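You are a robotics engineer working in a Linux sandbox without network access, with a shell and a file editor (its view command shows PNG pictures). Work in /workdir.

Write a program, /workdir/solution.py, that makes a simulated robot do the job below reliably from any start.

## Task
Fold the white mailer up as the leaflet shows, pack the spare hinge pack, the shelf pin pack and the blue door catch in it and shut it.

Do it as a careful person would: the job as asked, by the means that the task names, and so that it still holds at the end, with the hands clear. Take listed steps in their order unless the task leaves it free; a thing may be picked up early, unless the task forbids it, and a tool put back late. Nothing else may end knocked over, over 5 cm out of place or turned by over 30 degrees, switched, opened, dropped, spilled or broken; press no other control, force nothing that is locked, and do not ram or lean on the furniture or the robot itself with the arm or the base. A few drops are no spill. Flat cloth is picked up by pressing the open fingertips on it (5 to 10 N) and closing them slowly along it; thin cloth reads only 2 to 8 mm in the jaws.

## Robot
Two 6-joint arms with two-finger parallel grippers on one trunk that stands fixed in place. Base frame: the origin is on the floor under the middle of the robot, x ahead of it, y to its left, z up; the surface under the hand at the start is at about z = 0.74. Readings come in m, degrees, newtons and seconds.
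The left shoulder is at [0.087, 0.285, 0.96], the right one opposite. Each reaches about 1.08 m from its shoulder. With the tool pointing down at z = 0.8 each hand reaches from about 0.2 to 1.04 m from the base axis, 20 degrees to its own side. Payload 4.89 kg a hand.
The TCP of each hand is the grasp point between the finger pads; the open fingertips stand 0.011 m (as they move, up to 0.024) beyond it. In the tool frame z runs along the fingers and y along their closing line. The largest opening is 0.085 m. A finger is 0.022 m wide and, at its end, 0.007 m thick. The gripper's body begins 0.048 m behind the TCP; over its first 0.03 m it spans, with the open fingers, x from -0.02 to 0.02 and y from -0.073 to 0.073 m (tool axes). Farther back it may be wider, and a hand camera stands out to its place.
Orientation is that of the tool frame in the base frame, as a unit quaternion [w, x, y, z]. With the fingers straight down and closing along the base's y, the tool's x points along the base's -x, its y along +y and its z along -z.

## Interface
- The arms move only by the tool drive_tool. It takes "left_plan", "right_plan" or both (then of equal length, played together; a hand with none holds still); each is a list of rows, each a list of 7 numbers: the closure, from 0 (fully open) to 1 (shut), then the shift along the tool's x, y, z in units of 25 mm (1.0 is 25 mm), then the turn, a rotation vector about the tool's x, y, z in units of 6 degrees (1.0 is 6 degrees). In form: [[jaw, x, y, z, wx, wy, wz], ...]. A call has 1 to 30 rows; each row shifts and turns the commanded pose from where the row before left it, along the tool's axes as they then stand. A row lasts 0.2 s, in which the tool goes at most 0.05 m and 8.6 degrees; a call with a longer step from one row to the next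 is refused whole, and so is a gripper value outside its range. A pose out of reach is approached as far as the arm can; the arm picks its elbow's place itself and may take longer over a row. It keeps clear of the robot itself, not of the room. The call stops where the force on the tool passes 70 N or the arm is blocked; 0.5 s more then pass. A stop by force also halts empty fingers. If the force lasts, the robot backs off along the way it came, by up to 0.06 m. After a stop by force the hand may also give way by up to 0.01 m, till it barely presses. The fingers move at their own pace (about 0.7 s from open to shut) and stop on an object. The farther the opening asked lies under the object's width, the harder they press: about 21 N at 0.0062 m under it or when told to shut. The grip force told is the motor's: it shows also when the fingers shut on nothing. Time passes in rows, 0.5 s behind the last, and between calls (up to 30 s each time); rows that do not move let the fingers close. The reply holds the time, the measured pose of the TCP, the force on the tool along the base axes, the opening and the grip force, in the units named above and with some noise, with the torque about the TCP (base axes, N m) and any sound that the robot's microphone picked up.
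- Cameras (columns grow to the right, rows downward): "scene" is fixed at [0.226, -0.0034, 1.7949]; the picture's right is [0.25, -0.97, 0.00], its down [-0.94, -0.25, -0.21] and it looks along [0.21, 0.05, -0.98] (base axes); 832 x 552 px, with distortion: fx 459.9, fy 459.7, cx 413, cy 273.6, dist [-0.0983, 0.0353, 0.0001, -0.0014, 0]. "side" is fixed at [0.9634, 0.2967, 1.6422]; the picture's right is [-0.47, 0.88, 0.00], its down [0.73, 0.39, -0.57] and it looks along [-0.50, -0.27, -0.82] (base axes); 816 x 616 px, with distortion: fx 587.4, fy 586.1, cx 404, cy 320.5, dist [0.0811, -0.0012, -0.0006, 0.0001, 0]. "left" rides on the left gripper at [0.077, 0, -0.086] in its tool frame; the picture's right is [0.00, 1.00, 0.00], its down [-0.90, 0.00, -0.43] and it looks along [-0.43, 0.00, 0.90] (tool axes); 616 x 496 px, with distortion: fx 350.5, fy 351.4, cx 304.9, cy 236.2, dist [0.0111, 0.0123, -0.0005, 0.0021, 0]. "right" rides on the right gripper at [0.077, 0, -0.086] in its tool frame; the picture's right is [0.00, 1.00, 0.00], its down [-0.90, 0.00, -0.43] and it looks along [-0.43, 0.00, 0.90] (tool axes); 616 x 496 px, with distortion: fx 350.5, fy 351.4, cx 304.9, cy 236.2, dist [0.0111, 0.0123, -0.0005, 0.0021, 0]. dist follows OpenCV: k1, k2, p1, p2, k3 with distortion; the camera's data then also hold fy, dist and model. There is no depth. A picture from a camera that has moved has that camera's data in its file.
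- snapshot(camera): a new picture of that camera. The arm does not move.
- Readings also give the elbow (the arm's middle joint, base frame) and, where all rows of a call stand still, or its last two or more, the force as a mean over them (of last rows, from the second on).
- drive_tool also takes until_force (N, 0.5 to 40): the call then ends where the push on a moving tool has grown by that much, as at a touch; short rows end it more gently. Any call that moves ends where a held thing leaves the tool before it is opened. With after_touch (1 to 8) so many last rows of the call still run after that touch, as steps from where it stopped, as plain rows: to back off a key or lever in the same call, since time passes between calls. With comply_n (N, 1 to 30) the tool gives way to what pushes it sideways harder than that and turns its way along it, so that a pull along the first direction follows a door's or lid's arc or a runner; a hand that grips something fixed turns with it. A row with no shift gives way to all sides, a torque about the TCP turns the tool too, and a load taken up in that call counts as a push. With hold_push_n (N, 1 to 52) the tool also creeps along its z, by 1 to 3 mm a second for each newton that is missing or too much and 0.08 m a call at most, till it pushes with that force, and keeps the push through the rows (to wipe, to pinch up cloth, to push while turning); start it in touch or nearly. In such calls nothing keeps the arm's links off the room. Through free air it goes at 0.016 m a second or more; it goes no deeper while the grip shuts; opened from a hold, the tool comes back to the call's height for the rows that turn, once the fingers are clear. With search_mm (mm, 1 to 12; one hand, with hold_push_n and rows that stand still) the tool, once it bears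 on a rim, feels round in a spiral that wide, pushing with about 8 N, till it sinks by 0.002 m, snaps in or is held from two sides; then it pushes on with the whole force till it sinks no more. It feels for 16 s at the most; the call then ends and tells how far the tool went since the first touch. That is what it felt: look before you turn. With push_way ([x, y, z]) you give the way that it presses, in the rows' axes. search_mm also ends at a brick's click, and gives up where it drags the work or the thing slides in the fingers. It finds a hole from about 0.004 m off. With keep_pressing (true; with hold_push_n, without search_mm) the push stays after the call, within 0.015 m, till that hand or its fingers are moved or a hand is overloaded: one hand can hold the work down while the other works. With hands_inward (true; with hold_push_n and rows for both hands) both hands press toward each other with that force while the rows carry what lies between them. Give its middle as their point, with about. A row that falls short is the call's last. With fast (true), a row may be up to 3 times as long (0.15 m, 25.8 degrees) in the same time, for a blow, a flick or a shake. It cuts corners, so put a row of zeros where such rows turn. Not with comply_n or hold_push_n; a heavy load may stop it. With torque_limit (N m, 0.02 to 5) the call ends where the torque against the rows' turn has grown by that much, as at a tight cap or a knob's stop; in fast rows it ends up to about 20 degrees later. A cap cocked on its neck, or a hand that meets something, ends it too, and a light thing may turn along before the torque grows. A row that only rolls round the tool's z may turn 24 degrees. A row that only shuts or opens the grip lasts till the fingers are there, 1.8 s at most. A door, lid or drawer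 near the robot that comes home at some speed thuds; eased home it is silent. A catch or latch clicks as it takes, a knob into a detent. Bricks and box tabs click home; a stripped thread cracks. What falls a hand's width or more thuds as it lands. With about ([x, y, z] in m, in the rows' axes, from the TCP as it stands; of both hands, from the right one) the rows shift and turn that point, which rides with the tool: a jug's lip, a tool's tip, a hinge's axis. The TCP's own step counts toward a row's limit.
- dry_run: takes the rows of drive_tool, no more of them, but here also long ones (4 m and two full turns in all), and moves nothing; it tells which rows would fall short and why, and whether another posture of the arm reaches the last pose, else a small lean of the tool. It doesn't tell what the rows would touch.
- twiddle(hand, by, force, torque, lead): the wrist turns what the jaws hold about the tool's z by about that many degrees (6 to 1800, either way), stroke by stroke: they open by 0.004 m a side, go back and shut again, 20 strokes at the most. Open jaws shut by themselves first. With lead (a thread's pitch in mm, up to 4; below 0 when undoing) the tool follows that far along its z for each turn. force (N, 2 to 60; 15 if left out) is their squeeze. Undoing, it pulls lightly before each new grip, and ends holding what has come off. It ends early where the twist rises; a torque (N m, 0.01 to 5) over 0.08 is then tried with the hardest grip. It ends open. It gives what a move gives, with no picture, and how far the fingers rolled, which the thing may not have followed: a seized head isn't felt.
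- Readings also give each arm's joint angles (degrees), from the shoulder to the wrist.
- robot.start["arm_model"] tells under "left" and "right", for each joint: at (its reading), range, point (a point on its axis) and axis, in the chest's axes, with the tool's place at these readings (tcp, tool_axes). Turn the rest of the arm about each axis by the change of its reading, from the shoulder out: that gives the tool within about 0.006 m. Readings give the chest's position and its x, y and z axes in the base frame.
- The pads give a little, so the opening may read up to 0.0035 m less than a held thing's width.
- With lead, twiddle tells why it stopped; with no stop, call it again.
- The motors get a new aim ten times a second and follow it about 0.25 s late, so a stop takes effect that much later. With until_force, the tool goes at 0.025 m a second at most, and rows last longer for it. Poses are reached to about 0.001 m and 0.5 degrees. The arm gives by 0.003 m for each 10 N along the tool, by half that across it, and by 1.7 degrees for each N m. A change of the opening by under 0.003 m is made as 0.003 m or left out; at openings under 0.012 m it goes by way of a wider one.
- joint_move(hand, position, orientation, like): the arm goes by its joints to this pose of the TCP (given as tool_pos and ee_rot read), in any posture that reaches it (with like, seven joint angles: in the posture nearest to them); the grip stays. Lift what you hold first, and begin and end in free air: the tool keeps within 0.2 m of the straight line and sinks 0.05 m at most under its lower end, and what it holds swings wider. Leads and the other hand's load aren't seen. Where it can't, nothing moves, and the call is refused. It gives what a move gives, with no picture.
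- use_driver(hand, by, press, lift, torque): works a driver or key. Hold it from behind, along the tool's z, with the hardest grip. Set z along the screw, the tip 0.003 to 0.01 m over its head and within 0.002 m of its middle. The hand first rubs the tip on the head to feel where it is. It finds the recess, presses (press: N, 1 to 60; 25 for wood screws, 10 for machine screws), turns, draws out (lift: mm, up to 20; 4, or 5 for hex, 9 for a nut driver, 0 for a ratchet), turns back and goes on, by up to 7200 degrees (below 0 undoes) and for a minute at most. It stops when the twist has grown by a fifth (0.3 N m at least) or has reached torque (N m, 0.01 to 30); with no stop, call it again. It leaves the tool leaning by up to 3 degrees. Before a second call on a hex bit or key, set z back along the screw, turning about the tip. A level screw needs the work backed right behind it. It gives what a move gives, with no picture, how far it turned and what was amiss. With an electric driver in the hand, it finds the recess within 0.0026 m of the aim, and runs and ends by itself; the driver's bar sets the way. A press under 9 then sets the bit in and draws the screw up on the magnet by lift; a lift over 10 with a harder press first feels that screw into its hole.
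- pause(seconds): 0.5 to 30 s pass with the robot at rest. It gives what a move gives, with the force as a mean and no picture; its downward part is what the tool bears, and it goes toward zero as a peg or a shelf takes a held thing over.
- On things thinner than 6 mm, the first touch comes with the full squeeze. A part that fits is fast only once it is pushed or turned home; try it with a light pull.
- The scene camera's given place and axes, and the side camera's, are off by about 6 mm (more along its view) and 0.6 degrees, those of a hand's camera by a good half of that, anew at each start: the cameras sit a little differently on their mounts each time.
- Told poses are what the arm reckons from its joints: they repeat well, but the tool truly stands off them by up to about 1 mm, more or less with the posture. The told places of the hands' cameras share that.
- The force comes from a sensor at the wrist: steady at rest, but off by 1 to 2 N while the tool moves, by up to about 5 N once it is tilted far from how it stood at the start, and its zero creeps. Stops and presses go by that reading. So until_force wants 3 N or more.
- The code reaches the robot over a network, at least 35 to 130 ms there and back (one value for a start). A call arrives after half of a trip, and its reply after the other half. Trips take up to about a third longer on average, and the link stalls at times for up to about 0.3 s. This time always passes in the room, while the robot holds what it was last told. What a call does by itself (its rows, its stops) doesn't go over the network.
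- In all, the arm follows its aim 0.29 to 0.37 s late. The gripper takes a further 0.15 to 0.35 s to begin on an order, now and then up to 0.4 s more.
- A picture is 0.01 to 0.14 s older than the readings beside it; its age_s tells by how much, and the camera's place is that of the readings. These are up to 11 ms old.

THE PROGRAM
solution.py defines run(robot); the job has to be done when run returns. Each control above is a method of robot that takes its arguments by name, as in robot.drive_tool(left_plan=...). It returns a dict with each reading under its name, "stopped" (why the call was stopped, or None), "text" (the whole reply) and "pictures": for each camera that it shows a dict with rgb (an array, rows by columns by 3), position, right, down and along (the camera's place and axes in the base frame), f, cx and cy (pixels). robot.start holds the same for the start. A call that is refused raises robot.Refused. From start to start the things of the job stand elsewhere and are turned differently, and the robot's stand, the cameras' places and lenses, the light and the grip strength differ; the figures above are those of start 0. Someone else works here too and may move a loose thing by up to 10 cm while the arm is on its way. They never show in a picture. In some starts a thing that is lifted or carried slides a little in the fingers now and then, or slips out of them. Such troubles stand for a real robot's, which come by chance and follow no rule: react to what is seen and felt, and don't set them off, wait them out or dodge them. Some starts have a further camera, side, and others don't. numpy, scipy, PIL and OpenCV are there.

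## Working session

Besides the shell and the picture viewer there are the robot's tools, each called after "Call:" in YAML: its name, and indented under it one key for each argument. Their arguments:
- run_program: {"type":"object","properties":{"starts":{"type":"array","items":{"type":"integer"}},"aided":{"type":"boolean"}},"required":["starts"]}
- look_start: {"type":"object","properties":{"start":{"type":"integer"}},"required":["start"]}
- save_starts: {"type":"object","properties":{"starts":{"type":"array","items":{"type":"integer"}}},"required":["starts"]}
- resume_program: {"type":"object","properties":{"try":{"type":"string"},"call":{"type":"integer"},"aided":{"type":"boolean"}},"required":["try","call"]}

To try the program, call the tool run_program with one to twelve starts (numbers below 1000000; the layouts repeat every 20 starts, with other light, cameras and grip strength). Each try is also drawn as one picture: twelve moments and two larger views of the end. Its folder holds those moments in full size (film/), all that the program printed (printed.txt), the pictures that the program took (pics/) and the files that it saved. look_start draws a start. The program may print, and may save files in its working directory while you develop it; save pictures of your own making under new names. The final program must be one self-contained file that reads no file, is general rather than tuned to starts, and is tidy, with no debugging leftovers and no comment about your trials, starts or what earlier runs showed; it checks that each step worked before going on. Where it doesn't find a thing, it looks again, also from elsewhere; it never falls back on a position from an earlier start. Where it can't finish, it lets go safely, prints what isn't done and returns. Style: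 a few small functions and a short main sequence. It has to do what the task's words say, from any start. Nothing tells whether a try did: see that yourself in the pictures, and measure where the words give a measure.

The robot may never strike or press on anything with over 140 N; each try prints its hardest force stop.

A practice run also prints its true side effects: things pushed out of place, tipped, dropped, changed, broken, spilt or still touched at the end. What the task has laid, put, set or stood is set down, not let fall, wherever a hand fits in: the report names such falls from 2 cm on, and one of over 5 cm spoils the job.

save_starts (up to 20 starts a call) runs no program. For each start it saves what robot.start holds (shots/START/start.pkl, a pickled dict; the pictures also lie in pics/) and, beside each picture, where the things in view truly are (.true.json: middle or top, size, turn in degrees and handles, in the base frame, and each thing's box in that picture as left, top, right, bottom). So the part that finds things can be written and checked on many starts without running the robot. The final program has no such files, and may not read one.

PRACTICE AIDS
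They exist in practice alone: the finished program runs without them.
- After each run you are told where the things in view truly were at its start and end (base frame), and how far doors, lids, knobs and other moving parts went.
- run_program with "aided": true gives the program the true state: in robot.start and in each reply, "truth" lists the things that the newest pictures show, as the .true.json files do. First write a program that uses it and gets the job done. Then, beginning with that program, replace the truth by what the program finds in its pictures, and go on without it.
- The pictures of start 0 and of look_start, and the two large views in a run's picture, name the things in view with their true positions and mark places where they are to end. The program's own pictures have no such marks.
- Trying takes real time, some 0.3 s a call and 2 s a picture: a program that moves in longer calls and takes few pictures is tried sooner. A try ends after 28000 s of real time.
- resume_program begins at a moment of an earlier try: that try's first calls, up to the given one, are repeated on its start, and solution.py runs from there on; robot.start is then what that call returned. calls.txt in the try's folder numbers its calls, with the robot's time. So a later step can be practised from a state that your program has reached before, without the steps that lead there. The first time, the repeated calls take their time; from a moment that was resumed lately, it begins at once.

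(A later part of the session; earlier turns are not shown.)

```bash
cd /workdir && cat lib2.py full.py
```

```text
from lib import *
import lib
NOM={'ang':{},'play':(),'b':None}
def nominal(b,play='',**ang): NOM['ang'].update(ang); NOM['play']=play.split(); NOM['b']=b
def tipz(w): return 24.2-57.15*(1-np.sqrt(1-((w/2-5)/57.15)**2))
MX=np.diag([-1.,1,1]); MY=np.diag([1.,-1,1])
class Side:
    """mailer frame seen from one side; s=-1 mirrors X and swaps hands"""
    def __init__(o,b,s): o.b=b; o.s=s; o.work,o.other=('right','left') if s>0 else ('left','right'); o.n='R' if s>0 else 'L'; b.holder=o.other
    def pose(o,pt,R,gap=0,at=(0,0)):
        if o.s<0: pt=(-pt[0],pt[1],pt[2]); R=MX@R@MY; at=(at[0],-at[1])
        return o.b.M.tip(pt,R,1-gap/85,(*at,tipz(gap)))
    def go(o,work=None,other=None,**kw):
        kw.setdefault('step',0.045)
        return o.b.go(**{h:w for h,w in ((o.work,work),(o.other,other)) if w is not None},**kw)
    def tip(o,at=(0,0),h=None): return tipat(o.b,h or o.work,(at[0],at[1]*o.s,24))*[o.s,1,1]
    def force(o,h=None): return o.b.M.R.T@o.b.force(h or o.work)*[o.s,1,1]
    def shift(o,dx,dy): o.b.M.o=o.b.M.p(dx*o.s,dy,0)
def lowest(R,gap=0):
    return 11*abs(R[2,0])+(gap/2+6.5)*abs(R[2,1])
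def wait(b,t): b.last=b.r.pause(seconds=t); b.n+=1
def unhold(S):
    b=S.b; h=S.other
    b.go(**{h:[(b.cmd[h][0]+[0,0,0.03],None),(None,None)]}); b.cmd[h]=b.pose(h)
def hold(S,xy,R,N,work=None,via=(),z=3,top=70):
    z+=lowest(R)
    S.go(work,list(via)+[S.pose((*xy,top),R),S.pose((*xy,z+6),R)])
    S.go(None,S.pose((*xy,z-4),R),step=0.01); press(S.b,S.other,N)
def pry(S,hinge,az,R,end,flip=False,N=20,first=13):
    out=cs(az); hinge=np.array(hinge,float); T=tool(az+180*flip); at=(11 if flip else -11,0)
    P=lambda r,z:S.pose((*(hinge+out*r),z),T,0,at)
    f0=S.force(); S.go([P(R+7,4),P(R+6,-0.8),P(R-4,-0.8),P(R-first,-0.8),P(R-first,-0.8)],step=0.03); r=R-first
    for k in range(2):
        n=(S.force()-f0)[:2]@out
        if n>N-3: break
        r-=min(8,(N-n)/2); S.go([P(r,-0.8)]*2)
    r1=(S.tip(at)[:2]-hinge)@out; c=r1-r; S.shift(*(out*(r1-R))); log('N %.1f z %.1f shift %.1f c %.1f'%(n,S.tip(at)[2],r1-R,c))
    A=lambda a:P(*((R-np.interp(a,[0,30,90],[c,c,3.5]))*cs(a)+[0,np.interp(a,[0,40],[-0.8,1.5])]))
    S.go([A(a) for a in (4,9,15,22,30,38,46,54,63,72,81,90,100,110) if a<=end],step=0.04)
    return P
def fix(b,cams=('scene',)):
    T=show(b,'',cams)
    if 'white mailer' in T: b.M=true_frame(T)
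    return T
def heard(b):
    t=[l for l in b.last['text'].split('\n') if any(k in l.lower() for k in ('sound','hear','click','microphone'))]
    if t: log('SOUND',t,[k for k in b.last if not k.startswith(('left','right'))])
import sys,os,time
sys.path.insert(0,'/workdir')
from steps import *
def run(robot):
    b=Bot(robot); t0=time.time(); log(time.ctime()); b.seen=b.truth()
    b.M=true_frame(b.truth()); NOM['ang'].clear()
    front(b,-1); back(b,-1); unhold(Side(b,-1)); ears(b,-1); hand_over(Side(b,-1))
    ears(b,1); square(b,1); side(b,1); hand_over(Side(b,1))
    take_over(Side(b,-1)); side(b,-1); wing(b,-1); hand_over(Side(b,-1))
    take_over(Side(b,1)); wing(b,1); hand_over(Side(b,1))
    for name in ITEMS: pack(b,name)
    shut(b,1)
    log(time.time()-t0)
```

```bash
cd /workdir && cat lib.py mock.py geo.py dev.py lq
```

```text
import numpy as np, cv2
from scipy.spatial.transform import Rotation as Rot
DOWN=np.array([[-1.,0,0],[0,1,0],[0,0,-1]])
def rot(axis,deg):
    a=np.asarray(axis,float); return Rot.from_rotvec(a/np.linalg.norm(a)*np.radians(deg)).as_matrix()
def quat2R(q): return Rot.from_quat([q[1],q[2],q[3],q[0]]).as_matrix()
def R2quat(R):
    q=Rot.from_matrix(R).as_quat(); return [float(q[3]),float(q[0]),float(q[1]),float(q[2])]
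def axes(z,y):
    z=np.asarray(z,float); z=z/np.linalg.norm(z); y=np.asarray(y,float); y=y-z*(y@z); y/=np.linalg.norm(y)
    return np.stack([np.cross(y,z),y,z],1)
def log(*a):
    with open('log.txt','a') as f: print(*a,file=f)
class Bot:
    def __init__(s,robot):
        s.r=robot; s.last=robot.start; s.cmd={}; s.jaw={}; s.n=0; s.M=Frame(0,0,0)
        for h in ('left','right'):
            s.cmd[h]=s.pose(h); s.jaw[h]=float(np.clip(1-s.last[h+'_gripper_width']/0.085,0,1))
    def pose(s,h): return np.array(s.last[h+'_tool_pos']),quat2R(s.last[h+'_ee_rot'])
    def force(s,h): return np.array(s.last[h+'_contact_force'])
    def rows(s,h,poses,jaws):
        p,R=s.cmd[h]; out=[]
        for (q,Q),j in zip(poses,jaws):
            out.append([float(j)]+list(map(float,R.T@(q-p)/0.025))+list(map(float,np.degrees(Rot.from_matrix(R.T@Q).as_rotvec())/6)))
            p,R=q,Q
        return out
    def go(s,step=0.04,astep=8,tag='',**kw):
        ways={h:kw.pop(h) for h in ('left','right') if h in kw}
        ways={h:(w if isinstance(w,list) else [w]) for h,w in ways.items()}
        K=max(len(w) for w in ways.values())
        cur={h:(s.cmd[h][0],s.cmd[h][1],s.jaw[h]) for h in ways}; seq={h:[] for h in ways}
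        for k in range(K):
            nxt={}
            n=1
            for h,w in ways.items():
                t=w[min(k,len(w)-1)]
                p=cur[h][0] if t[0] is None else np.asarray(t[0],float); R=cur[h][1] if t[1] is None else t[1]; j=t[2] if len(t)>2 else cur[h][2]
                nxt[h]=(p,R,j)
                n=max(n,int(np.ceil(np.linalg.norm(p-cur[h][0])/step-1e-6)),int(np.ceil(np.degrees(Rot.from_matrix(cur[h][1].T@R).magnitude())/astep-1e-6)))
            for h in ways:
                p0,R0,j0=cur[h]; p,R,j=nxt[h]; w=Rot.from_matrix(R0.T@R).as_rotvec()
                for i in range(1,n+1):
                    seq[h].append((p0+(p-p0)*i/n,R0@Rot.from_rotvec(w*i/n).as_matrix(),j0+(j-j0)*i/n))
            cur=nxt
        N=len(next(iter(seq.values())))
        for a in range(0,N,30):
            args={h+'_plan':s.rows(h,[(p,R) for p,R,j in q[a:a+30]],[j for p,R,j in q[a:a+30]]) for h,q in seq.items()}
            s.last=s.r.drive_tool(**args,**kw); s.n+=1
            for h,q in seq.items():
                p,R,j=q[a:a+30][-1]; s.jaw[h]=j
                m=s.pose(h)
                log(f"[{s.n}] {tag} {h[0]} t={s.last['clock']:.1f} e={np.linalg.norm(m[0]-p)*1000:.1f} a={np.degrees(Rot.from_matrix(m[1].T@R).magnitude()):.1f} F={' '.join('%.1f'%v for v in s.M.R.T@s.force(h))} w={s.last[h+'_gripper_width']*1000:.0f} {'' if not s.last['stopped'] else 'STOP '+s.last['stopped'][:70]}")
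                slack=np.linalg.norm(m[0]-p)>0.004+0.0006*np.linalg.norm(s.force(h))
                s.cmd[h]=m if (s.last['stopped'] or 'hold_push_n' in kw or slack) else (p,R)
            t=[l for l in s.last['text'].split('\n') if any(k in l.lower() for k in ('sound','hear','click','short'))]
            if t: log('TEXT',t)
            if s.last['stopped']:
                if not getattr(s,'said',0): s.said=1; log(s.last['stopped'])
                if 'passed its limit' in s.last['stopped'] and getattr(s,'strict',1): raise SystemExit
                if 'held thing' in s.last['stopped']:
                    import re
                    k=a+int(re.search(r'row (\d+)',s.last['stopped']).group(1))-1
                    return s.go(step,astep,tag,**{h:q[min(k,N-1):] for h,q in seq.items()},**kw)
                break
        return s.last
    def snap(s,cam):
        s.last={**s.last,**s.r.snapshot(camera=cam)}; s.n+=1
        return s.last['pictures'][cam]
    def truth(s): return {t['name']:t for t in s.last.get('truth',[])}
SHORT={'front wall':'F','back wall':'B','lid':'lid','tuck flap':'tuck'}
for sd in ('left','right'):
    for a,c in (('front ear','fe'),('back ear','be'),('outer wall','ow'),('wall top','wt'),('inner wall','iw'),('lid wing','wing')): SHORT[sd+' '+a]=sd[0].upper()+c
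def show(b,tag='',cams=()):
    T={}
    for c in cams:
        b.snap(c); T.update(b.truth())
    T.update(b.truth())
    m=T.get('white mailer',{})
    log('   ##',tag,'hold',(b.M.R.T@b.force(getattr(b,'holder','left'))).round(0),b.M.inv(m['centre']).round(0)[:2] if m else '',m.get('yaw'),m.get('tilt'),' '.join(f"{v}={T['white mailer '+k]['now']:.1f}" for k,v in SHORT.items() if 'white mailer '+k in T and abs(T['white mailer '+k]['now'])>0.3))
    return T
class Frame:
    def __init__(s,x,y,yaw,z=0.74): s.o=np.array([x,y,z]); s.R=rot([0,0,1],yaw); s.yaw=yaw
    def p(s,x,y,z): return s.o+s.R@np.array([x,y,z])/1000
    def inv(s,p): return s.R.T@(np.asarray(p)-s.o)*1000
    def d(s,*v): return s.R@np.array(v,float)
    def tip(s,pt,R,jaw=1.0,off=(0,0,24)):
        Rw=s.R@R
        return (s.p(*pt)-Rw@np.array(off)/1000,Rw,jaw)
def tool(cam,lean=0,to=0):
    """mailer-frame tool: camera side toward azimuth cam (deg from +X); body leaning by lean toward azimuth to"""
    c=np.radians(cam); x=np.array([np.cos(c),np.sin(c),0]); z=np.array([0,0,-1.])
    R=np.stack([x,np.cross(z,x),z],1); t=np.radians(to)
    return rot([-np.sin(t),np.cos(t),0],lean)@R
def dry(b,**ways):
    """ways: hand -> list of (p,R,jaw), equal length"""
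    args={h+'_plan':b.rows(h,[(t[0],t[1]) for t in w],[t[2] for t in w]) for h,w in ways.items()}
    try: return b.r.dry_run(**args)
    except b.r.Refused as e: return {'text':'REFUSED '+str(e)}
def true_frame(T):
    m=T['white mailer']; c=np.array(m['centre']); yaw=m['yaw']
    ref={'left inner wall':(-178,0),'right inner wall':(178,0),'left wall top':(-171.3,0),'right wall top':(171.3,0),'left outer wall':(-108.3,0),'right outer wall':(108.3,0),'back wall':(0,66.5),'front wall':(0,-66.5),'lid':(0,129.4),'tuck flap':(0,259.1),'left lid wing':(-97,192.8),'right lid wing':(97,192.8),'left back ear':(-105,98.7),'right back ear':(105,98.7)}
    A=[(0,0)];B=[c[:2]]
    for k,v in ref.items():
        t=T.get('white mailer '+k)
        if t and t['pivot'][2]<0.7435 and abs(np.hypot(*v)/1000-np.linalg.norm(np.array(t['pivot'][:2])-c[:2]))<0.0015: A.append(v);B.append(t['pivot'][:2])
    A=np.array(A)/1000;B=np.array(B)
    if len(A)>3:
        a=A-A.mean(0);bb=B-B.mean(0); yaw=np.degrees(np.arctan2((a[:,0]*bb[:,1]-a[:,1]*bb[:,0]).sum(),(a*bb).sum()))
        c=B.mean(0)-rot([0,0,1],yaw)[:2,:2]@A.mean(0)
    return Frame(c[0],c[1],yaw)
def tipat(b,h,off=(0,0,24),cmd=False):
    p,R=b.cmd[h] if cmd else b.pose(h); return b.M.inv(p+R@np.array(off)/1000)
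cs=lambda a:np.array([np.cos(np.radians(a)),np.sin(np.radians(a))])
def press(b,h,n,rows=2):
    return b.go(**{h:[(None,None)]*rows},hold_push_n=n,keep_pressing=True,push_way=list(map(float,b.cmd[h][1].T@[0,0,-1.])))
import sys,os,runpy,copy
sys.path.insert(0,'/workdir')
import numpy as np
from scipy.spatial.transform import Rotation as Rot
import dev
from lib import quat2R,R2quat
class Kin:
    def __init__(s,m,chest):
        k=[0,1,3,4,5,6]; s.at=np.array(m['at'])[k]; s.rng=np.array(m['range'])[k]; s.pt=np.array(m['point'])[k]+chest; s.ax=np.array(m['axis'])[k]
        s.ax/=np.linalg.norm(s.ax,axis=1)[:,None]; s.tcp=np.array(m['tcp'])+chest; s.R=Rot.from_matrix(np.array(m['tool_axes']).T).as_matrix()
    def fk(s,q):
        R=np.eye(3);t=np.zeros(3);P=[];A=[]
        Rs=Rot.from_rotvec(s.ax*np.radians(q-s.at)[:,None]).as_matrix()
        for i in range(6):
            P.append(R@s.pt[i]+t);A.append(R@s.ax[i]); t=t+R@(s.pt[i]-Rs[i]@s.pt[i]);R=R@Rs[i]
        return R@s.tcp+t,R@s.R,np.array(P),np.array(A)
    def ik(s,p,R,q):
        q=q.copy()
        for it in range(25):
            a,B,P,A=s.fk(q); e=np.r_[p-a,0.3*Rot.from_matrix(R@B.T).as_rotvec()]
            if np.linalg.norm(e)<2e-5: break
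            J=np.vstack([np.cross(A,a-P).T,0.3*A.T]); d=np.linalg.solve(J.T@J+1e-6*np.eye(6),J.T@e)
            q+=np.degrees(d*min(1,0.4/np.abs(d).max()))
        return q,np.linalg.norm(e)
class Refused(Exception): pass
class Mock:
    Refused=Refused
    def __init__(s,n):
        s.start=dev.start(n); s.T=list(dev.truth(n).values()); s.start['truth']=s.T; s.t=0; s.calls=0; s.dir={}
        s.kin={h:Kin(s.start['arm_model'][h],np.array(s.start['chest position'])) for h in ('left','right')}
        s.q={h:k.at.copy() for h,k in s.kin.items()}; s.P={h:(np.array(s.start[h+'_tool_pos']),quat2R(s.start[h+'_ee_rot'])) for h in s.kin}; s.w={h:0.085 for h in s.kin}
    def reply(s,**k):
        r={'stopped':None,'text':'','clock':s.t,'truth':s.T,'pictures':{}}
        for h in s.kin:
            r.update({h+'_tool_pos':list(s.P[h][0]),h+'_ee_rot':R2quat(s.P[h][1]),h+'_contact_force':[0,0,0],h+'_moment':[0,0,0],h+'_gripper_width':s.w[h],h+'_grasp_force':0,h+'_joint angles':list(np.insert(s.q[h],2,0))})
        for h in s.kin:
            p,R=s.P[h]
            if p[2]+R[2,2]*0.0242<0.7396 and h in s.dir: r[h+'_contact_force']=list(-20*s.dir[h]); r[h+'_tool_pos']=list(p-0.007*s.dir[h])
        r.update(k); return r
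    def drive_tool(s,left_plan=None,right_plan=None,**kw):
        s.calls+=1
        s.moving=[h for h,p in (('left',left_plan),('right',right_plan)) if p]
        if left_plan and right_plan: assert len(left_plan)==len(right_plan)
        N=len(left_plan or right_plan); assert 1<=N<=30; k=3 if kw.get('fast') else 1; said=set(); worst={}
        for i in range(N//2+1 if 'until_force' in kw and N>1 else N):
            for h,plan in (('left',left_plan),('right',right_plan)):
                if not plan: continue
                r=np.array(plan[i]); p,R=s.P[h]
                assert 0<=r[0]<=1 and np.linalg.norm(r[1:4])*0.025<=0.05*k and (np.linalg.norm(r[4:])*6<=8.6*k or (abs(r[4])+abs(r[5])<1e-6 and abs(r[6])*6<=24)),r
                d=R@r[1:4]*[1,1,0]
                if np.linalg.norm(d)>0.05: s.dir[h]=d/np.linalg.norm(d)
                s.P[h]=(p+R@r[1:4]*0.025,R@Rot.from_rotvec(np.radians(r[4:]*6)).as_matrix()); s.w[h]=0.085*(1-r[0])
                q,e=s.kin[h].ik(*s.P[h],s.q[h]); rng=s.kin[h].rng; jump=np.abs(q-s.q[h]).max(); s.q[h]=q
                if (e>1e-3 or (q<rng[:,0]+3).any() or (q>rng[:,1]-3).any() or abs(np.sin(np.radians(q[4])))<0.2 or jump>35) and h not in said: said.add(h); print('MOCK call',s.calls,'row',i,h,'q',q.round(0),'err',round(e,4),'jump',round(jump))
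            for key,d,what in s.gaps():
                if d<worst.get(key,(1e9,))[0]: worst[key]=(d,i,what)
        s.t+=0.2*N+0.7
        import traceback
        where=' '.join(f'{f.name}:{f.lineno}' for f in traceback.extract_stack() if f.filename.endswith(('steps.py',)))
        bad=[f"{k}={v[0]:.0f}@{v[1]}{v[2]}" for k,v in worst.items() if v[0]<{'hands':6,'table':4,'arms':0,'leaflet':15,'card':4}[k.split()[0]]]
        if bad: print('MOCK',s.calls,where,'|',', '.join(bad).replace('card ','').replace('left ','l.').replace('right ','r.'))
        for k,v in {}.items():
            if v[0]<{'hands':6,'table':4,'arms':0,'leaflet':15,'card':4}[k.split()[0]]: print('MOCK call',s.calls,k,np.round(v[0]),'row',v[1],v[2])
        return s.reply()
    def links(s,h):
        a,B,P,A=s.kin[h].fk(s.q[h]); z=B[:,2]; sg=np.sign(A[2]@(P[3]-P[4])); n=A[2]*sg
        w2=a-z*0.242; w1=P[4]; f1=w1+n*0.127; el=P[2]
        seg=[(a-z*0.14,w2-z*0.01,.042),(w2+(w2-w1)*0.1,w1,.042),(w1-n*0.01,f1+n*0.01,.042),(f1,el,.042)]
        return np.vstack([np.linspace(p,q,20) for p,q,r in seg])
    def gaps(s):
        import geo
        from scipy.spatial import cKDTree
        H={h:geo.hand_points(*s.P[h],s.w[h]) for h in s.kin}; out=[]
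        A={h:np.vstack(list(v.values())) for h,v in H.items()}; L={h:s.links(h) for h in s.kin}
        if np.linalg.norm(s.P['left'][0]-s.P['right'][0])<0.4:
            T=cKDTree(A['left']); out.append(min((('hands',T.query(Q,distance_upper_bound=0.03)[0].min()*1000,n) for n,Q in H['right'].items()),key=lambda t:t[1]))
        out.append(('arms',(cKDTree(L['left']).query(L['right'])[0].min()-0.09)*1000,''))
        for h,o in (('left','right'),('right','left')):
            out.append(('arms hand',(cKDTree(L[h]).query(A[o][::5])[0].min()-0.055)*1000,h))
            out.append(('table '+h,min((Q[:,2].min()-0.74)*1000 for n,Q in H[h].items() if n!='pad'),''))
            out.append(('table arm '+h,(L[h][:,2].min()-0.74-0.06)*1000,''))
        import lib2
        N=lib2.NOM
        if N['b'] is not None:
            M=N['b'].M; key=str(sorted(N['ang'].items()))
            if getattr(s,'key',None)!=key: s.key=key; s.trees={k:cKDTree(P) for k,P in geo.mailer_points(N['ang']).items()}
            for h in s.kin:
                if h not in s.moving: continue
                Hm={n:(Q-M.o)@M.R*1000 for n,Q in H[h].items()}; Hm['arm']=(L[h]-M.o)@M.R*1000
                for k,T in s.trees.items():
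                    if k in N['play']: continue
                    flat=T.maxes[2]<4
                    for n,Q in Hm.items():
                        if flat and n=='pad': continue
                        r=50 if n=='arm' else 1.5
                        Q=Q[((Q>T.mins-r-8)&(Q<T.maxes+r+8)).all(1)]
                        if len(Q): out.append((f'card {h} {n}-{k}',T.query(Q,distance_upper_bound=r+8)[0].min()-r,''))
        return out
    def pause(s,seconds): s.calls+=1; s.t+=seconds; return s.reply()
    def snapshot(s,camera): s.calls+=1; return {'stopped':None,'text':'','truth':s.T,'pictures':{camera:s.start['pictures'].get(camera)}}
    def dry_run(s,**k): s.calls+=1; return {'text':'every row is in reach'}
if __name__=='__main__':
    os.makedirs('/tmp/mock',exist_ok=True); os.chdir('/tmp/mock')
    for n in map(int,sys.argv[1:]):
        if os.path.exists('log.txt'): os.remove('log.txt')
        m=Mock(n); runpy.run_path(os.environ.get('PROG','/workdir/solution.py'))['run'](m); print('start',n,'ok; calls',m.calls,'time',round(m.t))
import numpy as np
from scipy.spatial import cKDTree
from lib import rot
def box(lo,hi,d=4):
    g=[np.linspace(a,b,max(2,int(abs(b-a)/d)+2)) for a,b in zip(lo,hi)]
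    I=np.stack(np.meshgrid(*[np.arange(len(a)) for a in g],indexing='ij'),-1).reshape(-1,3)
    I=I[((I==0)|(I==np.array([len(a)-1 for a in g]))).any(1)]
    return np.stack([g[k][I[:,k]] for k in range(3)],1)
def bar(a,b,hx,hw,d=5):
    a=np.array(a,float);b=np.array(b,float);L=np.linalg.norm(b-a);u=(b-a)/L;v=np.array([-u[1],u[0]])
    P=box((-hx,-hw*.7,-hw),(hx,L+hw*.7,hw),d); q=a+P[:,1:2]*u+P[:,2:]*v
    return np.c_[P[:,0],q]
def cyl(r,z0,z1,d=8):
    t,z=np.meshgrid(np.linspace(0,2*np.pi,int(6.3*r/d)),np.linspace(z0,z1,int(abs(z1-z0)/d)+2))
    return np.c_[r*np.cos(t.ravel()),r*np.sin(t.ravel()),z.ravel()]
_c={}
def gripper(w):
    """points in tool mm; returns dict part->points"""
    w=round(w)
    if w in _c: return _c[w]
    h=w/2; a=np.arcsin((h-5)/57.15); tz=24.2-57.15*(1-np.cos(a)); f=w/85
    pad=np.vstack([box((-11,h,tz-37.5),(11,h+6.5,tz),2.5),box((-10,h+6.5,tz-37.5),(10,h+13,tz-6.5),3)])
    el=(h+25,tz-48); top=(55+10*np.sin(f*np.pi/2),-66-24*f)
    link=np.vstack([bar((h+7,tz-44),el,14,6),bar(el,top,14,6),bar((h+8,tz-46),(13,-84),19,6),bar(top,(30,-90),8,5)])
    m=lambda P:np.vstack([P,P*[1,-1,1]])
    cam=box((-12,-15,-19),(12,15,19),6)@rot([0,1,0],-25.5).T+[83,0,-104]
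    out={'pad':m(pad),'link':m(link),'palm':np.vstack([box((-19,-20,-72),(19,20,-63),6),box((-21,-40,-98),(21,40,-72),6),cyl(38,-98,-150),cyl(44,-150,-290)]),'cam':np.vstack([cam,box((35,-7,-128),(70,7,-110),6),box((-58,-19,-133),(-35,19,-80),6)])}
    _c[w]=out; return out
def hand_points(p,R,w):
    g=gripper(w*1000); return {k:P@R.T/1000+p for k,P in g.items()}
EAR=[(0,2.5),(63,2.5),(63,45),(38,60.5),(0,60.5)]
WING=[(0,2),(10,4),(20,10),(40,33),(54,57),(54,107),(0,124)]
def fill(poly,d=3):
    import cv2
    poly=np.array(poly,float); lo=poly.min(0);hi=poly.max(0)
    G=np.stack(np.meshgrid(np.arange(lo[0],hi[0],d),np.arange(lo[1],hi[1],d)),-1).reshape(-1,2)
    G=G[[cv2.pointPolygonTest(poly.astype(np.float32),(float(x),float(y)),False)>=0 for x,y in G]]
    E=np.vstack([np.linspace(a,b,int(np.linalg.norm(b-a)/2)+2) for a,b in zip(poly,np.roll(poly,1,0))])
    P=np.vstack([G,E]); return np.c_[P,np.zeros(len(P))]
rect=lambda x0,x1,y0,y1:[(x0,y0),(x1,y0),(x1,y1),(x0,y1)]
PARTS={'base':(None,None,None,rect(-108.3,108.3,-66.5,66.5)),'F':('base',(0,-66.5),(-1,0),rect(-105,105,-129.4,-66.5)),'B':('base',(0,66.5),(1,0),rect(-105,105,66.5,129.4)),
 'lid':('B',(0,129.4),(1,0),rect(-97,97,129.4,259.1)),'tuck':('lid',(0,259.1),(1,0),rect(-93,93,259.1,316))}
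for n,s in (('L',-1),('R',1)):
    PARTS[n+'fe']=('F',(105*s,0),(0,-s),[(s*(105+a),-66.5-b) for a,b in EAR]); PARTS[n+'be']=('B',(105*s,0),(0,-s),[(s*(105+a),66.5+b) for a,b in EAR])
    PARTS[n+'wing']=('lid',(97*s,0),(0,-s),[(s*(97+a),129.4+b) for a,b in WING])
    PARTS[n+'ow']=('base',(108.3*s,0),(0,-s),rect(108.3*s,171.3*s,-66,66)); PARTS[n+'wt']=(n+'ow',(171.3*s,0),(0,-s),rect(171.3*s,178*s,-64,64)); PARTS[n+'iw']=(n+'wt',(178*s,0),(0,-s),rect(178*s,240*s,-62,62))
FILL={k:fill(v[3]) for k,v in PARTS.items()}
def panels(ang):
    X={}
    for k,(par,pv,ax,_) in PARTS.items():
        if par is None: X[k]=(np.eye(3),np.array([0,0,1.5])); continue
        R,t=X[par]; Q=rot([*ax,0],ang.get(k,0)); pv=np.array([*pv,0.]); X[k]=(R@Q,t+R@(pv-Q@pv))
    return X
def mailer_points(ang): return {k:FILL[k]@R.T+t for k,(R,t) in panels(ang).items()}
def clear(M,tip,ang,thr=6):
    """tip=(p,R,jaw) base frame; prints near pairs"""
    H={k:(P-M.o)@M.R*1000 for k,P in hand_points(tip[0],tip[1],0.085*(1-tip[2])).items()}; out=[]
    for k,P in mailer_points(ang).items():
        T=cKDTree(P)
        for n,Q in H.items():
            d=T.query(Q,distance_upper_bound=20)[0].min()-1.5
            if d<thr: out.append(f'{n}-{k}:{d:.0f}')
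    for n,Q in H.items():
        if Q[:,2].min()<thr: out.append(f'{n}-table:{Q[:,2].min():.0f}')
    return ' '.join(out)
def draw(M,tips,ang,name='/workdir/pics/a.png',S=1.1):
    import cv2
    out=[]
    sets=[(P,(200,200,200) if k=='base' else (90+40*(i%4),150,255-30*(i%5))) for i,(k,P) in enumerate(mailer_points(ang).items())]
    for t,c in zip(tips,((60,60,255),(60,200,60),(255,100,0),(0,200,200))): sets+=[((P-M.o)@M.R*1000,c) for P in hand_points(t[0],t[1],0.085*(1-t[2])).values()]
    for a,b,oy in ((0,2,400),(1,2,400),(0,1,280)):
        im=np.zeros((440,540,3),np.uint8)
        for P,c in sets:
            u=(270+P[:,a]*S).astype(int);v=(oy-P[:,b]*S).astype(int);ok=(u>=0)&(u<540)&(v>=0)&(v<440); im[v[ok],u[ok]]=c
        out.append(im)
    cv2.imwrite(name,np.hstack(out))
import numpy as np, cv2, json, glob, pickle
def project(cam,P):
    P=np.asarray(P,float)-np.asarray(cam['position'])
    x=P@np.asarray(cam['right']); y=P@np.asarray(cam['down']); z=P@np.asarray(cam['along'])
    x=x/z;y=y/z
    k1,k2,p1,p2,k3=cam['dist']
    r2=x*x+y*y; g=1+k1*r2+k2*r2*r2+k3*r2**3
    xd=x*g+2*p1*x*y+p2*(r2+2*x*x); yd=y*g+p1*(r2+2*y*y)+2*p2*x*y
    return np.stack([cam['f']*xd+cam['cx'],cam['fy']*yd+cam['cy']],-1)
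def truth(s):
    T={}
    for f in glob.glob(f'/workdir/shots/{s}/pics/*.true.json'):
        for t in json.load(open(f))['things']: T[t['name']]=t
    return T
def start(s): return pickle.load(open(f'/workdir/shots/{s}/start.pkl','rb'))
#!/bin/bash
# compact log: drops ear/unchanged angles. usage: lq RUN [from] [to]
python3 - "$@" <<'P'
import sys,re
L=open(f'/workdir/runs/{sys.argv[1]}/log.txt').read().split('\n'); a=int(sys.argv[2]) if len(sys.argv)>2 else 1; z=int(sys.argv[3]) if len(sys.argv)>3 else 9999
last={}
for i,l in enumerate(L,1):
    if '##' in l:
        A=dict(re.findall(r'(\w+)=(-?[\d.]+)',l)); head=l[:l.index(next(iter(A))+'=')] if A else l
        ch=' '.join(f'{k}={v}' for k,v in A.items() if abs(float(v)-last.get(k,0))>0.8)
        last.update({k:float(v) for k,v in A.items() if abs(float(v)-last.get(k,0))>0.8})
        l=re.sub(r'\s+',' ',head.replace('##','#').replace('hold','').replace('.0 ',' ').replace('. ',' ').replace('.]',']'))+ch
    else: l=re.sub(r' a=[\d.]+','',l).replace('.0 ',' ').replace(']  ','] ')
    if a<=i<=z: print(l[:150])
P
```

```bash
cd /workdir && cat t1.py t2.py t4.py top.py; ./lq 031_start14 | head -230
```

```text
import sys,time; sys.path.insert(0,'/workdir')
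exec(open('/workdir/src/a_geo.py').read()+open('/workdir/src/b_eyes.py').read())
import dev
from lib import true_frame
ALL=list(range(20))+list(range(120,140))+list(range(240,260))
def views_of(n,cams=('scene','side','left','right')):
    s=dev.start(n); return [View(c,s['pictures'][c],np.zeros(6)) for c in cams]
def truth_frame(n):
    M=true_frame(dev.truth(n)); return Frame(M.o[0]*1000,M.o[1]*1000,M.yaw)
if __name__=='__main__':
    for n in ALL[int(sys.argv[1])::int(sys.argv[2])]:
        V=views_of(n); G=truth_frame(n); t=time.time()
        F=search_mailer(V[:1],Frame(530,0,-90),{},330,180,16); t1=time.time()-t
        F2=search_mailer(V[:1],F,{},16,8,5)
        F3,q=fit_mailer(V,F2,{},True)
        e=lambda F:'%5.1f %5.1f %5.2f'%(F.x-G.x,F.y-G.y,wrap(F.yaw-G.yaw))
        print(n,e(F),'|',e(F2),'|',e(F3),'q %.2f'%q,'t %.1f %.1f'%(t1,time.time()-t))
from t1 import *
X,Y=np.meshgrid(np.arange(0,260,0.4),np.arange(330,-140,-0.4)); acc=np.zeros(X.shape+(3,)); cnt=np.zeros(X.shape)
res={}; errs={k:[] for k in PARTS}
for n in ALL:
    V=views_of(n); F,q=fit_mailer(V,search_mailer(V[:1],truth_frame(n),{},30,4,5),{},True); T=dev.truth(n); G=truth_frame(n)
    for v in V[2:]:
        for s in (1,-1):
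            im=sample(v.rgb,v.project(F.to_base(np.stack([s*X,Y,np.full_like(X,3)],-1)))); ok=np.isfinite(im[...,0]); acc[ok]+=im[ok]; cnt+=ok
        P,px,nr,_=match_edges(v,F,{},4); d=((px-v.project(F.to_base(P)))*nr).sum(1)*np.linalg.norm(F.to_base(P)-v.eye,axis=1)/v.focal[0]
        for p,e in zip(P,d): res.setdefault((round(abs(p[0])),round(p[1])),[]).append(e)
    for name in PARTS:
        if name not in T: continue
        t=T[name]; c=np.array(t['centre'][:2])*1000
        for v in V:
            for S in sight_part(v,name):
                d=F.to_local([S.frame.x,S.frame.y,0])[:2]-G.to_local([*c,0])[:2]
                errs[name].append((n,v.camera,np.linalg.norm(d),wrap(S.frame.yaw-t['yaw'],180),S.misfit))
print(' '.join(f'{k[0]},{k[1]}:{np.median(v):.1f}' for k,v in sorted(res.items(),key=lambda t:(t[0][1],t[0][0])) if abs(np.median(v))>0.55))
cv2.imwrite('pics/a.png',np.rot90(np.uint8(acc/np.maximum(cnt,1)[...,None])[:,:,::-1]))
for k,E in errs.items():
    good=[e for e in E if e[2]<30]; bad=[e for e in E if e[2]>=30]
    for cam in ('scene','side','left','right'):
        g=np.array([e[2:] for e in good if e[1]==cam])
        if len(g): print(k,cam,len(g),'err50/90',np.percentile(g[:,0],[50,90]).round(1),'yaw',np.percentile(abs(g[:,1]),[50,90]).round(1),'misfit',np.percentile(g[:,2],[50,75,90]).round(1))
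    print('  false:',len(bad),sorted(round(float(e[4]),1) for e in bad)[:10])
from t1 import *
XE=[283,273,436,314,422,395,229,324,368,344,371,371,385,337,320,269,229,232,297,371]; ims=[]; R={}
for n in ALL:
    V=views_of(n,('scene','left','right') if n%3 else ('scene','side','left','right')); F,q=fit_mailer(V,search_mailer(V[:1],truth_frame(n),{},30,4,5),{},True); T=dev.truth(n)
    B=Bench(V,F); o=[]
    for name in PARTS:
        f=find_part(V,name,B); t=T.get(name)
        o.append('-' if f is None else '?' if t is None else '%.0f/%.0f'%(np.hypot(f.x-t['centre'][0]*1e3,f.y-t['centre'][1]*1e3),abs(wrap(f.yaw-t['yaw'],180))))
    R.setdefault(n%20,[]).append('%4.0f %4.0f %4.0f %-14s'%(B.front-XE[n%20],B.back-XE[n%20]-505,B.right,' '.join(o)))
    if n in (0,121,122,6,127,249,255,16,252,133): ims.append(np.uint8(B.bare[::-1,::-1])*200)
for k,v in R.items(): print(k,' | '.join(v))
cv2.imwrite('pics/a.png',np.vstack([np.hstack(ims[:5]),np.hstack(ims[5:])]))
import numpy as np, cv2, dev, sys
def rect(cam,x0,x1,y0,y1,mm,z=0.7415):
    xs=np.arange(x1,x0,-mm/1000); ys=np.arange(y1,y0,-mm/1000)
    X,Y=np.meshgrid(xs,ys,indexing='ij'); uv=dev.project(cam,np.stack([X,Y,np.full_like(X,z)],-1)).astype(np.float32)
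    return cv2.remap(np.asarray(cam['rgb'])[:,:,::-1],uv[...,0],uv[...,1],cv2.INTER_LINEAR)
if __name__=='__main__':
    out=[]
    for n in range(20):
        s=dev.start(n); im=rect(s['pictures']['scene'],0.1,1.15,-0.6,0.65,3.4).copy()
        for x in (0.3,0.5,0.7,0.9): v=int((1.15-x)/0.0034); cv2.line(im,(0,v),(12,v),(0,255,255),1); cv2.line(im,(185,v),(197,v),(0,255,255),1)
        cv2.putText(im,str(n)+('s' if 'side' in s['pictures'] else ''),(3,16),0,0.6,(0,255,255),2); out.append(im)
    cv2.imwrite('pics/a.png',np.vstack([np.hstack(out[i:i+5]) for i in range(0,20,5)]))
Mon Dec 28 11:27:05 2026
[1] l t=4.4 e=0.5 F=0.5 0.6 0.7 w=0 
[1] r t=4.4 e=0.6 F=1 0 2.2 w=0 
[2] r t=5.4 e=1.8 F=0.5 -2.1 8.4 w=0 
[3] r t=6.5 e=0.9 F=-1.4 -6.7 36.9 w=0 
[4] l t=8.3 e=7.2 F=-0.1 -17.6 4 w=0 
N 18 z 0.2 shift -5.5 c 7.5
[5] l t=10.9 e=4.9 F=-3.6 -9.9 10.1 w=0 
[6] l t=12.2 e=0.7 F=-0.3 0.6 0.2 w=0 
 # [ 0 4 43] [ 1 -1] -56 0 F=27.8
[7] l t=15.2 e=2.1 F=-0 -0.9 3.4 w=0 
 # [ 1 4 43] [ 1 -1] -56 0 F=132.6
[9] l t=16.9 e=14.6 F=-3 -1 31.5 w=0 
 # [ 1 3 46] [ 1 -1] -56 0 F=158.4 Lfe=-69.4 Rfe=-69.4
[11] l t=23.1 e=1.3 F=0.3 0.5 -0.2 w=0 
[12] l t=24.2 e=1.5 F=0.2 0.8 0.2 w=0 
 # [ 1 3 46] [ 1 -1] -56 0 F=90.5 Lfe=-36.5 Rfe=-36.5
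[14] l t=26.8 e=1.3 F=-0.4 0.4 0.5 w=0 
[15] r t=28 e=15.6 F=0.9 -0.3 1.7 w=0 
[16] l t=32 e=1.7 F=0.8 0.5 0.6 w=0 
[16] r t=32 e=0.9 F=-0.3 -0.3 0.4 w=0 
[17] r t=33 e=2.3 F=-1.1 -0.9 5.7 w=0 
[18] r t=34.1 e=1.6 F=-3.6 -7.7 31.1 w=0 
[19] l t=35.9 e=8.3 F=3.7 23.7 -0.2 w=0 
N 23.4 z 1.4 shift -0.5 c 8.5
[20] l t=38.5 e=5.3 F=-1.9 9.4 7.6 w=0 
[21] l t=40 e=1.6 F=0.6 0.8 0.7 w=0 
 # [ -5 -11 45] [ 0 -0] -56 0 tuck=29.0
[22] l t=42.9 e=1.4 F=1 4.9 0.6 w=0 
 # [ -5 -11 46] [ 0 -0] -56 0 tuck=121.8
[24] l t=47.3 e=1.7 F=0.8 0.6 -0.5 w=0 
[25] r t=48.5 e=19.3 F=-0.8 -0.9 0.2 w=0 
 # [-1 -1 0] [ 0 -0] -56 0 tuck=67.3
[27] l t=53.1 e=1.8 F=0.5 0.2 0.1 w=85 
[27] r t=53.1 e=1.5 F=0.1 -0.3 1.2 w=0 
[28] r t=54.1 e=3.8 F=-1.5 -2.2 11 w=0 
[29] r t=55.2 e=3.4 F=-6.1 -7.1 37.6 w=0 
[30] l t=57.6 e=0.8 F=0.4 4.1 0.8 w=3 
[31] l t=60.8 e=1.7 F=-0.1 2.6 -2.1 w=3 
 # [-6 -7 41] [ 1 -1] -56 0 B=95.3 lid=7.6 tuck=17.5 Row=-1.8 Riw=1.0
[34] l t=66.4 e=1.3 F=-1.2 0.5 -0.7 w=3 
[35] l t=69.1 e=0.9 F=-0.4 0.4 -0.4 w=85 
 # [-6 -8 40] [ 1 -1] -56 0 B=45.1 lid=0.8 tuck=47.9
[37] l t=71.6 e=1.4 F=1.2 0.3 0.9 w=0 
[38] l t=74.7 e=1 F=0.6 3.9 1.5 w=0 
 # [-6 -7 40] [ 0 -0] -56 0 B=133.8
[39] l t=76.3 e=21.4 F=-8.3 6.9 48.7 w=0 
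 # [-6 -6 40] [ 0 -0] -56 0 F=82.4 B=159.4 lid=-6.8 Lbe=-65.4 Rbe=-65.4
[41] l t=82.7 e=1.5 F=1 0.5 0.6 w=0 
[42] l t=85.2 e=1.5 F=-0.3 0.9 -0.5 w=0 
 # [-5 -8 40] [ 0 -0] -56 0 B=90.0 Lbe=-31.2 Rbe=-31.2
[44] r t=86.5 e=14.6 F=0.6 0.1 0.8 w=0 
[45] l t=91.2 e=1 F=0.6 -1 1.5 w=0 
[45] r t=91.2 e=0.7 F=-0.5 -0.2 0 w=0 
[46] r t=92.2 e=3.7 F=-0.9 -1.5 8.5 w=0 
[47] r t=93.4 e=3.5 F=-2.6 -5.6 25 w=0 
[48] l t=98.5 e=1.3 F=-0.5 -0.6 0.8 w=0 
 # [-3 -5 25] [1 1] -55 0 B=80.9 lid=0.4 Lbe=164.8
[51] l t=103 e=1.9 F=0.1 -0.9 0.6 w=0 
[52] l t=106.8 e=1.5 F=0.9 0 0.4 w=0 
 # [-2 -5 25] [1 1] -55 0 Lbe=94.3
[53] l t=108.6 e=1.3 F=0.1 1.5 0.1 w=0 
[54] l t=111.9 e=1.1 F=0.5 1.4 0.5 w=0 
 # [-3 -5 25] [1 1] -55 0 Lfe=170.7
[56] l t=115.9 e=0.9 F=-0.2 1.5 0.3 w=0 
[57] l t=117.1 e=0.8 F=0.2 0.5 -0.4 w=0 
 # [-2 -5 25] [1 1] -55 0 Lfe=96.3
[59] r t=118.4 e=10.2 F=-0.8 -0.4 -0.6 w=0 
[60] l t=122.2 e=0.7 F=0.2 1 0.7 w=0 
[60] r t=122.2 e=0.5 F=0.1 0.3 -0.3 w=0 
[61] l t=126.2 e=0.5 F=-0.3 0.3 0.6 w=0 
[61] r t=126.2 e=0.4 F=0.7 -0.5 2.2 w=0 
[62] l t=127.2 e=3.9 F=-2.9 0.4 10.9 w=0 
[63] l t=128.3 e=3.7 F=-6.8 0.4 24.7 w=0 
[64] r t=132.5 e=0.5 F=-0.1 -1.2 -0.8 w=0 
 # [-7 0 25] [0 0] -55 0 B=79.2 Rbe=164.2
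[67] r t=136.8 e=1.3 F=-0.6 -0.2 0.6 w=0 
[68] r t=139.8 e=0.5 F=0.2 -0.3 0.4 w=0 
 # [-6 0 25] [0 0] -55 0 Rbe=92.6
[69] r t=141.6 e=0.6 F=0.6 0.1 -0.3 w=0 
[70] r t=144.7 e=0.7 F=0.3 0.8 -0.4 w=0 
 # [-6 0 24] [0 0] -55 0 F=79.9 Rfe=168.9
[72] r t=148.7 e=1 F=-0.2 0 -0.6 w=0 
[73] r t=150.8 e=0.7 F=-0.1 -0.2 0.2 w=0 
 # [-6 0 25] [0 0] -55 0 Rfe=95.0
[75] r t=153.9 e=0.5 F=0 -0.1 0 w=0 
 # [-6 1 24] [-0 0] -55 0 F=91.3
[76] r t=158.7 e=0.4 F=0.3 0.6 0.1 w=0 
 # [-6 1 24] [-0 0] -55 0 B=92.0 lid=4.6 Rwing=4.2
[77] r t=160.4 e=0.6 F=-0.2 -0.1 0.5 w=0 
 # [-6 1 25] [-0 0] -55 0 lid=1.5 Rwing=1.4
[79] r t=162.5 e=1.3 F=0.7 0.4 0.3 w=0 
[80] l t=163.7 e=0.3 F=-8.2 2.5 37.8 w=0 
[81] r t=165.4 e=9 F=24.8 -0.6 0 w=0 
N 24.3 z 0.8 shift -0.5 c 9.5
[82] r t=168 e=5.8 F=7.9 -0.7 10.2 w=0 
[83] r t=169.4 e=1 F=0.7 0.5 0 w=0 
 # [-11 0 41] [0 0] -55 0 Riw=24.6
[84] r t=172.3 e=1 F=2.1 0.2 1.3 w=0 
 # [-10 1 41] [ 1 -0] -55 0 Row=3.8 Rwt=10.1 Riw=134.1
[86] r t=180.1 e=0.4 F=-0.7 0.1 -0.6 w=60 
 # [-10 -0 41] [ 1 -0] -55 0 Row=0.9 Rwt=1.3 Riw=75.6
[88] r t=182.3 e=0.4 F=1.5 1 -0.6 w=3 
[89] r t=185.5 e=0.9 F=1.8 3.2 -2 w=3 
 # [-9 -0 40] [ 0 -0] -55 0 B=80.8 Row=86.7 Rwt=-2.4 Riw=21.0 Rwing=3.8
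[90] r t=189.4 e=0.7 F=-0.9 -0.8 0.7 w=85 
 # [-9 -1 40] [ 0 -0] -55 0 Row=41.6 Riw=56.6
[91] r t=191.2 e=1.7 F=4 -0.1 -0.3 w=85 
 # [-9 -0 40] [ 0 -0] -55 0 Row=90.5
[93] r t=194.5 e=1.2 F=-1.5 -0.1 0.2 w=48 
 # [-9 -0 40] [ 0 -0] -55 0 Rwt=7.8 Riw=119.1
[94] r t=197.1 e=1.3 F=-5.6 0.3 0.5 w=16 
 # [-4 1 39] [ 2 -0] -56 0 B=81.7 Rfe=91.0 Rbe=89.8 Rwt=43.2 Riw=125.6
[95] r t=200 e=7.7 F=-2.3 -1 20.3 w=9 
 # [-3 -1 40] [ 2 -0] -56 0 B=82.9 Rfe=89.9 Rwt=59.2 Riw=120.3
[96] r t=201.6 e=15.5 F=-0.4 -2 41.3 w=9 
 # [-2 -0 39] [ 2 -0] -56 0 Rwt=61.1 Riw=118.6
[97] r t=202.9 e=19.5 F=-1.3 -0.3 52.1 w=10 
 # [-1 -0 39] [ 2 -0] -56 0 Rwt=70.1 Riw=110.0
[98] r t=204.1 e=22 F=-1.4 -0.3 57.8 w=10 
TEXT ['heard: click, click']
 # [-2 -0 39] [ 2 -0] -56 0 B=84.2 Rwt=83.2 Riw=97.2
[99] r t=206.9 e=0.9 F=-1 -0.9 -2.1 w=28 
 # [-3 -1 41] [ 2 -0] -56 0 B=88.0 Row=89.6 Rwt=93.1 Riw=86.2
[100] r t=209.2 e=0.9 F=0.3 -0.1 -0.6 w=31 
 # [-3 -1 40] [ 2 -0] -56 0 lid=-1.4
[103] l t=210.6 e=17.9 F=0.8 0.2 -0.2 w=0 
[104] l t=213.4 e=0.7 F=0.6 0.8 0.5 w=0 
[104] r t=213.4 e=0.7 F=-0 0.5 0 w=0 
[105] r t=217.3 e=1.3 F=-0.5 -0 0.5 w=0 
[106] r t=218.3 e=4 F=-1.2 1.9 7 w=0 
[107] r t=219.4 e=3.7 F=-3.3 -0.3 24.9 w=0 
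[108] l t=223.2 e=0.8 F=0.8 0.9 0.8 w=0 
[109] r t=224.4 e=0.1 F=-4.8 -3.4 40.2 w=0 
[110] l t=226.1 e=6.6 F=-18.7 0.6 7.4 w=0 
N 19.4 z -0.1 shift -3 c 7.0
[111] l t=228.7 e=0.9 F=-2.1 0.3 1.7 w=0 
[112] l t=231 e=0.5 F=0.8 0.7 0.6 w=0 
 # [ 3 -7 40] [-0 -1] -56 0 Liw=22.2
[113] l t=234 e=0.6 F=-1.4 0 1.5 w=0 
 # [ 3 -7 40] [-0 -1] -56 0 Low=3.6 Lwt=10.1 Liw=134.3
[115] l t=241.7 e=1.1 F=-0.2 0.8 -0.7 w=61 
 # [ 2 -6 40] [0 0] -56 0 Low=0.9 Lwt=1.3 Liw=75.8
[117] l t=244 e=0.7 F=-2.3 -0.2 0.1 w=3 
[118] l t=247.1 e=1.2 F=-1.7 -0.4 -3.4 w=3 
 # [ 3 -6 40] [-0 1] -56 0 Low=86.8 Lwt=-2.3 Liw=20.6
[119] l t=251.3 e=0.8 F=0.5 -1.3 -0.2 w=85 
 # [ 2 -6 40] [-0 1] -56 0 Low=41.9 Liw=57.7
[120] l t=253.1 e=0.9 F=-3.6 -0.1 -2.2 w=85 
 # [ 3 -6 40] [-0 1] -56 0 Low=90.5
[122] l t=256.4 e=2.8 F=-3.3 1.6 3.1 w=45 
 # [ 3 -5 39] [-0 1] -56 0 Lfe=98.0 Lbe=97.8 Lwt=7.9 Liw=118.4
[123] l t=259.6 e=2.1 F=2.6 1.5 -0.6 w=12 
 # [ 3 -5 40] [-0 1] -56 0 Lfe=90.2 Lbe=90.1 Lwt=47.7 Liw=126.6
[124] l t=262.6 e=7 F=1 -1.6 13.5 w=10 
 # [ 3 -5 39] [-0 1] -56 0 Lwt=74.2 Liw=106.0
[125] l t=264.1 e=13.9 F=-8.8 -0.4 34.6 w=10 
TEXT ['heard: click, click']
 # [ 3 -4 38] [-0 1] -56 0 B=89.1 Lwt=80.5 Liw=99.9
[126] l t=266.8 e=0.9 F=0.1 0.9 -0.9 w=28 
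 # [ 3 -5 39] [-0 1] -56 0 Low=89.6 Lwt=87.7 Liw=91.7
[127] l t=269.1 e=0.9 F=0.6 0.9 0.3 w=31 
 # [ 2 -5 40] [-0 1] -56 0 
[130] l t=273.7 e=0.9 F=0.4 -0.9 4 w=0 
[131] l t=275.5 e=0.4 F=-0.3 1.9 0.4 w=0 
 # [ 3 -5 40] [-0 -0] -56 0 B=91.2 Lwing=20.4
[132] l t=278.9 e=0.7 F=0.3 -2 -0.1 w=0 
 # [ 2 -5 39] [-0 -0] -56 0 B=88.4 lid=-2.5 Lwing=168.3
[135] l t=283.6 e=0.9 F=1.1 -0.6 0.9 w=0 
[136] l t=284.7 e=0.9 F=1 -1.3 0.4 w=0 
 # [ 3 -5 40] [-0 -0] -56 0 lid=-1.4 Lwing=95.1
[138] r t=286 e=16.7 F=-0.8 -0.4 0.1 w=0 
[139] l t=291.5 e=0.9 F=0.8 1.2 0.5 w=0 
[139] r t=291.5 e=1 F=-0.1 -0 -0.2 w=0 
[140] l t=294.4 e=0.9 F=0.7 0.1 0.1 w=0 
[141] l t=295.4 e=3.7 F=-2.1 -0.5 9.8 w=0 
[142] l t=296.6 e=3.5 F=-5.5 -0.6 23.5 w=0 
[143] r t=301.9 e=0.7 F=0.7 -0.4 1.7 w=0 
[144] r t=303.6 e=0.9 F=0.8 1.9 1.4 w=0 
 # [-6 -1 27] [-0 -0] -56 0 B=91.2 Rwing=23.1
[145] r t=307 e=1.3 F=-1.8 -2.3 -0.9 w=0 
 # [-6 -0 26] [-0 -0] -56 0 B=88.2 lid=-3.2 Rwing=167.7
[148] r t=311.7 e=1.2 F=-0.9 -0.6 1 w=0 
[149] r t=312.9 e=0.9 F=-0.7 -0.5 1.1 w=0 
 # [-6 -0 26] [-0 -0] -56 0 B=89.2 lid=-1.4 Rwing=94.8
[151] l t=314.2 e=11 F=0.4 0.4 0.4 w=0 
[152] l t=319.7 e=1 F=0.9 0.1 -0.1 w=0 
[152] r t=319.7 e=1.8 F=0 0.2 0 w=0 
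 # [ 1 0 -0] [0 0] -56 0 
[154] l t=323.6 e=1.4 F=0.7 0.6 0.5 w=78 
[155] l t=326.4 e=1.5 F=0.6 0.2 0.8 w=49 
[156] l t=331.8 e=0.6 F=0.4 0.9 -0.6 w=49 
[157] l t=333.1 e=4.5 F=0.5 1.4 1.1 w=49 STOP stopped in row 1 (left hand): the force on the tool changed by as much
stopped in row 1 (left hand): the force on the tool changed by as much as was asked; the commanded pose now lies on the row's line, as far along as th
[158] l t=334.7 e=0.5 F=0.6 1.3 0.2 w=57 
[159] l t=337.4 e=1.8 F=0.9 0.1 -0.1 w=0 
 # [ 1 0 -0] [8 1] -60 0 
[161] r t=340 e=1.4 F=0.2 0.1 -1.1 w=70 
[162] r t=342.9 e=1.6 F=0.5 -0.4 -0.4 w=41 
[163] r t=346.9 e=1.4 F=-0.4 0.1 -1.1 w=41 
[164] r t=348.2 e=3.1 F=0.1 0.3 -0.2 w=41 STOP stopped in row 1 (right hand): the force on the tool changed by as muc
[165] r t=349.7 e=0.1 F=0.1 0.1 -0.2 w=49 
[166] r t=353 e=1.9 F=0.1 0.1 -0.3 w=0 
 # [ 1 1 -0] [0 0] -60 0 
[168] r t=356.9 e=1.9 F=0.4 0.3 -0.8 w=79 
[169] r t=359.7 e=2.2 F=0.8 0.6 -0.5 w=50 
[170] r t=364.9 e=0.9 F=0.1 -0.6 -0.6 w=50 
[171] r t=366.1 e=4.7 F=0.3 0.5 0.6 w=50 STOP stopped in row 1 (right hand): the force on the tool changed by as muc
[172] r t=367.7 e=0 F=0.2 0.1 -0.3 w=57 
[173] r t=370.9 e=1.2 F=0.1 -0.1 -0.3 w=0 
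 # [1 0 1] [0 0] -60 0 
[175] l t=375.4 e=1.1 F=0.2 0.1 0.7 w=0 
[175] r t=375.4 e=1.1 F=0.9 -0.2 0.8 w=70 
[176] l t=376.6 e=3.7 F=0.1 -0.5 8.6 w=0 
[177] l t=377.8 e=3.2 F=-3.7 -4.1 31.7 w=0 
[-101.4  -35.9   67.5]
[178] r t=380.3 e=1.5 F=1 -1.1 5.4 w=40 
 # [-5 -4 37] [0 0] -60 0 lid=0.8 tuck=109.8 Low=90.4
[180] r t=382.4 e=2.7 F=-1.9 -1.9 6.1 w=46 
 # [-4 -4 36] [0 0] -60 0 B=91.2 lid=42.1 tuck=111.7
[182] r t=384.9 e=2.9 F=-0.6 -3.8 5.1 w=61 
 # [-4 -4 36] [0 0] -60 0 lid=66.9 Lbe=90.9
[185] r t=386.8 e=1.6 F=-0.1 2.6 3.4 w=80 
 # [-4 -4 36] [0 0] -60 0 F=90.0 lid=65.4 tuck=103.5
[186] l t=388 e=14.7 F=1.2 -0.3 1.1 w=0 
[187] l t=391.5 e=0.3 F=1.5 0.5 0.4 w=0 
[188] r t=393.3 e=1 F=0.9 0 3.7 w=80 
 # [1 1 0] [-1 -1] -60 0 F=89.1 lid=90.7 tuck=88.9 Lbe=89.9 Low=89.6
[190] r t=401.7 e=0.7 F=-0.2 -0.2 -0.1 w=0 
 # [2 1 1] [-1 -1] -60 0 
```

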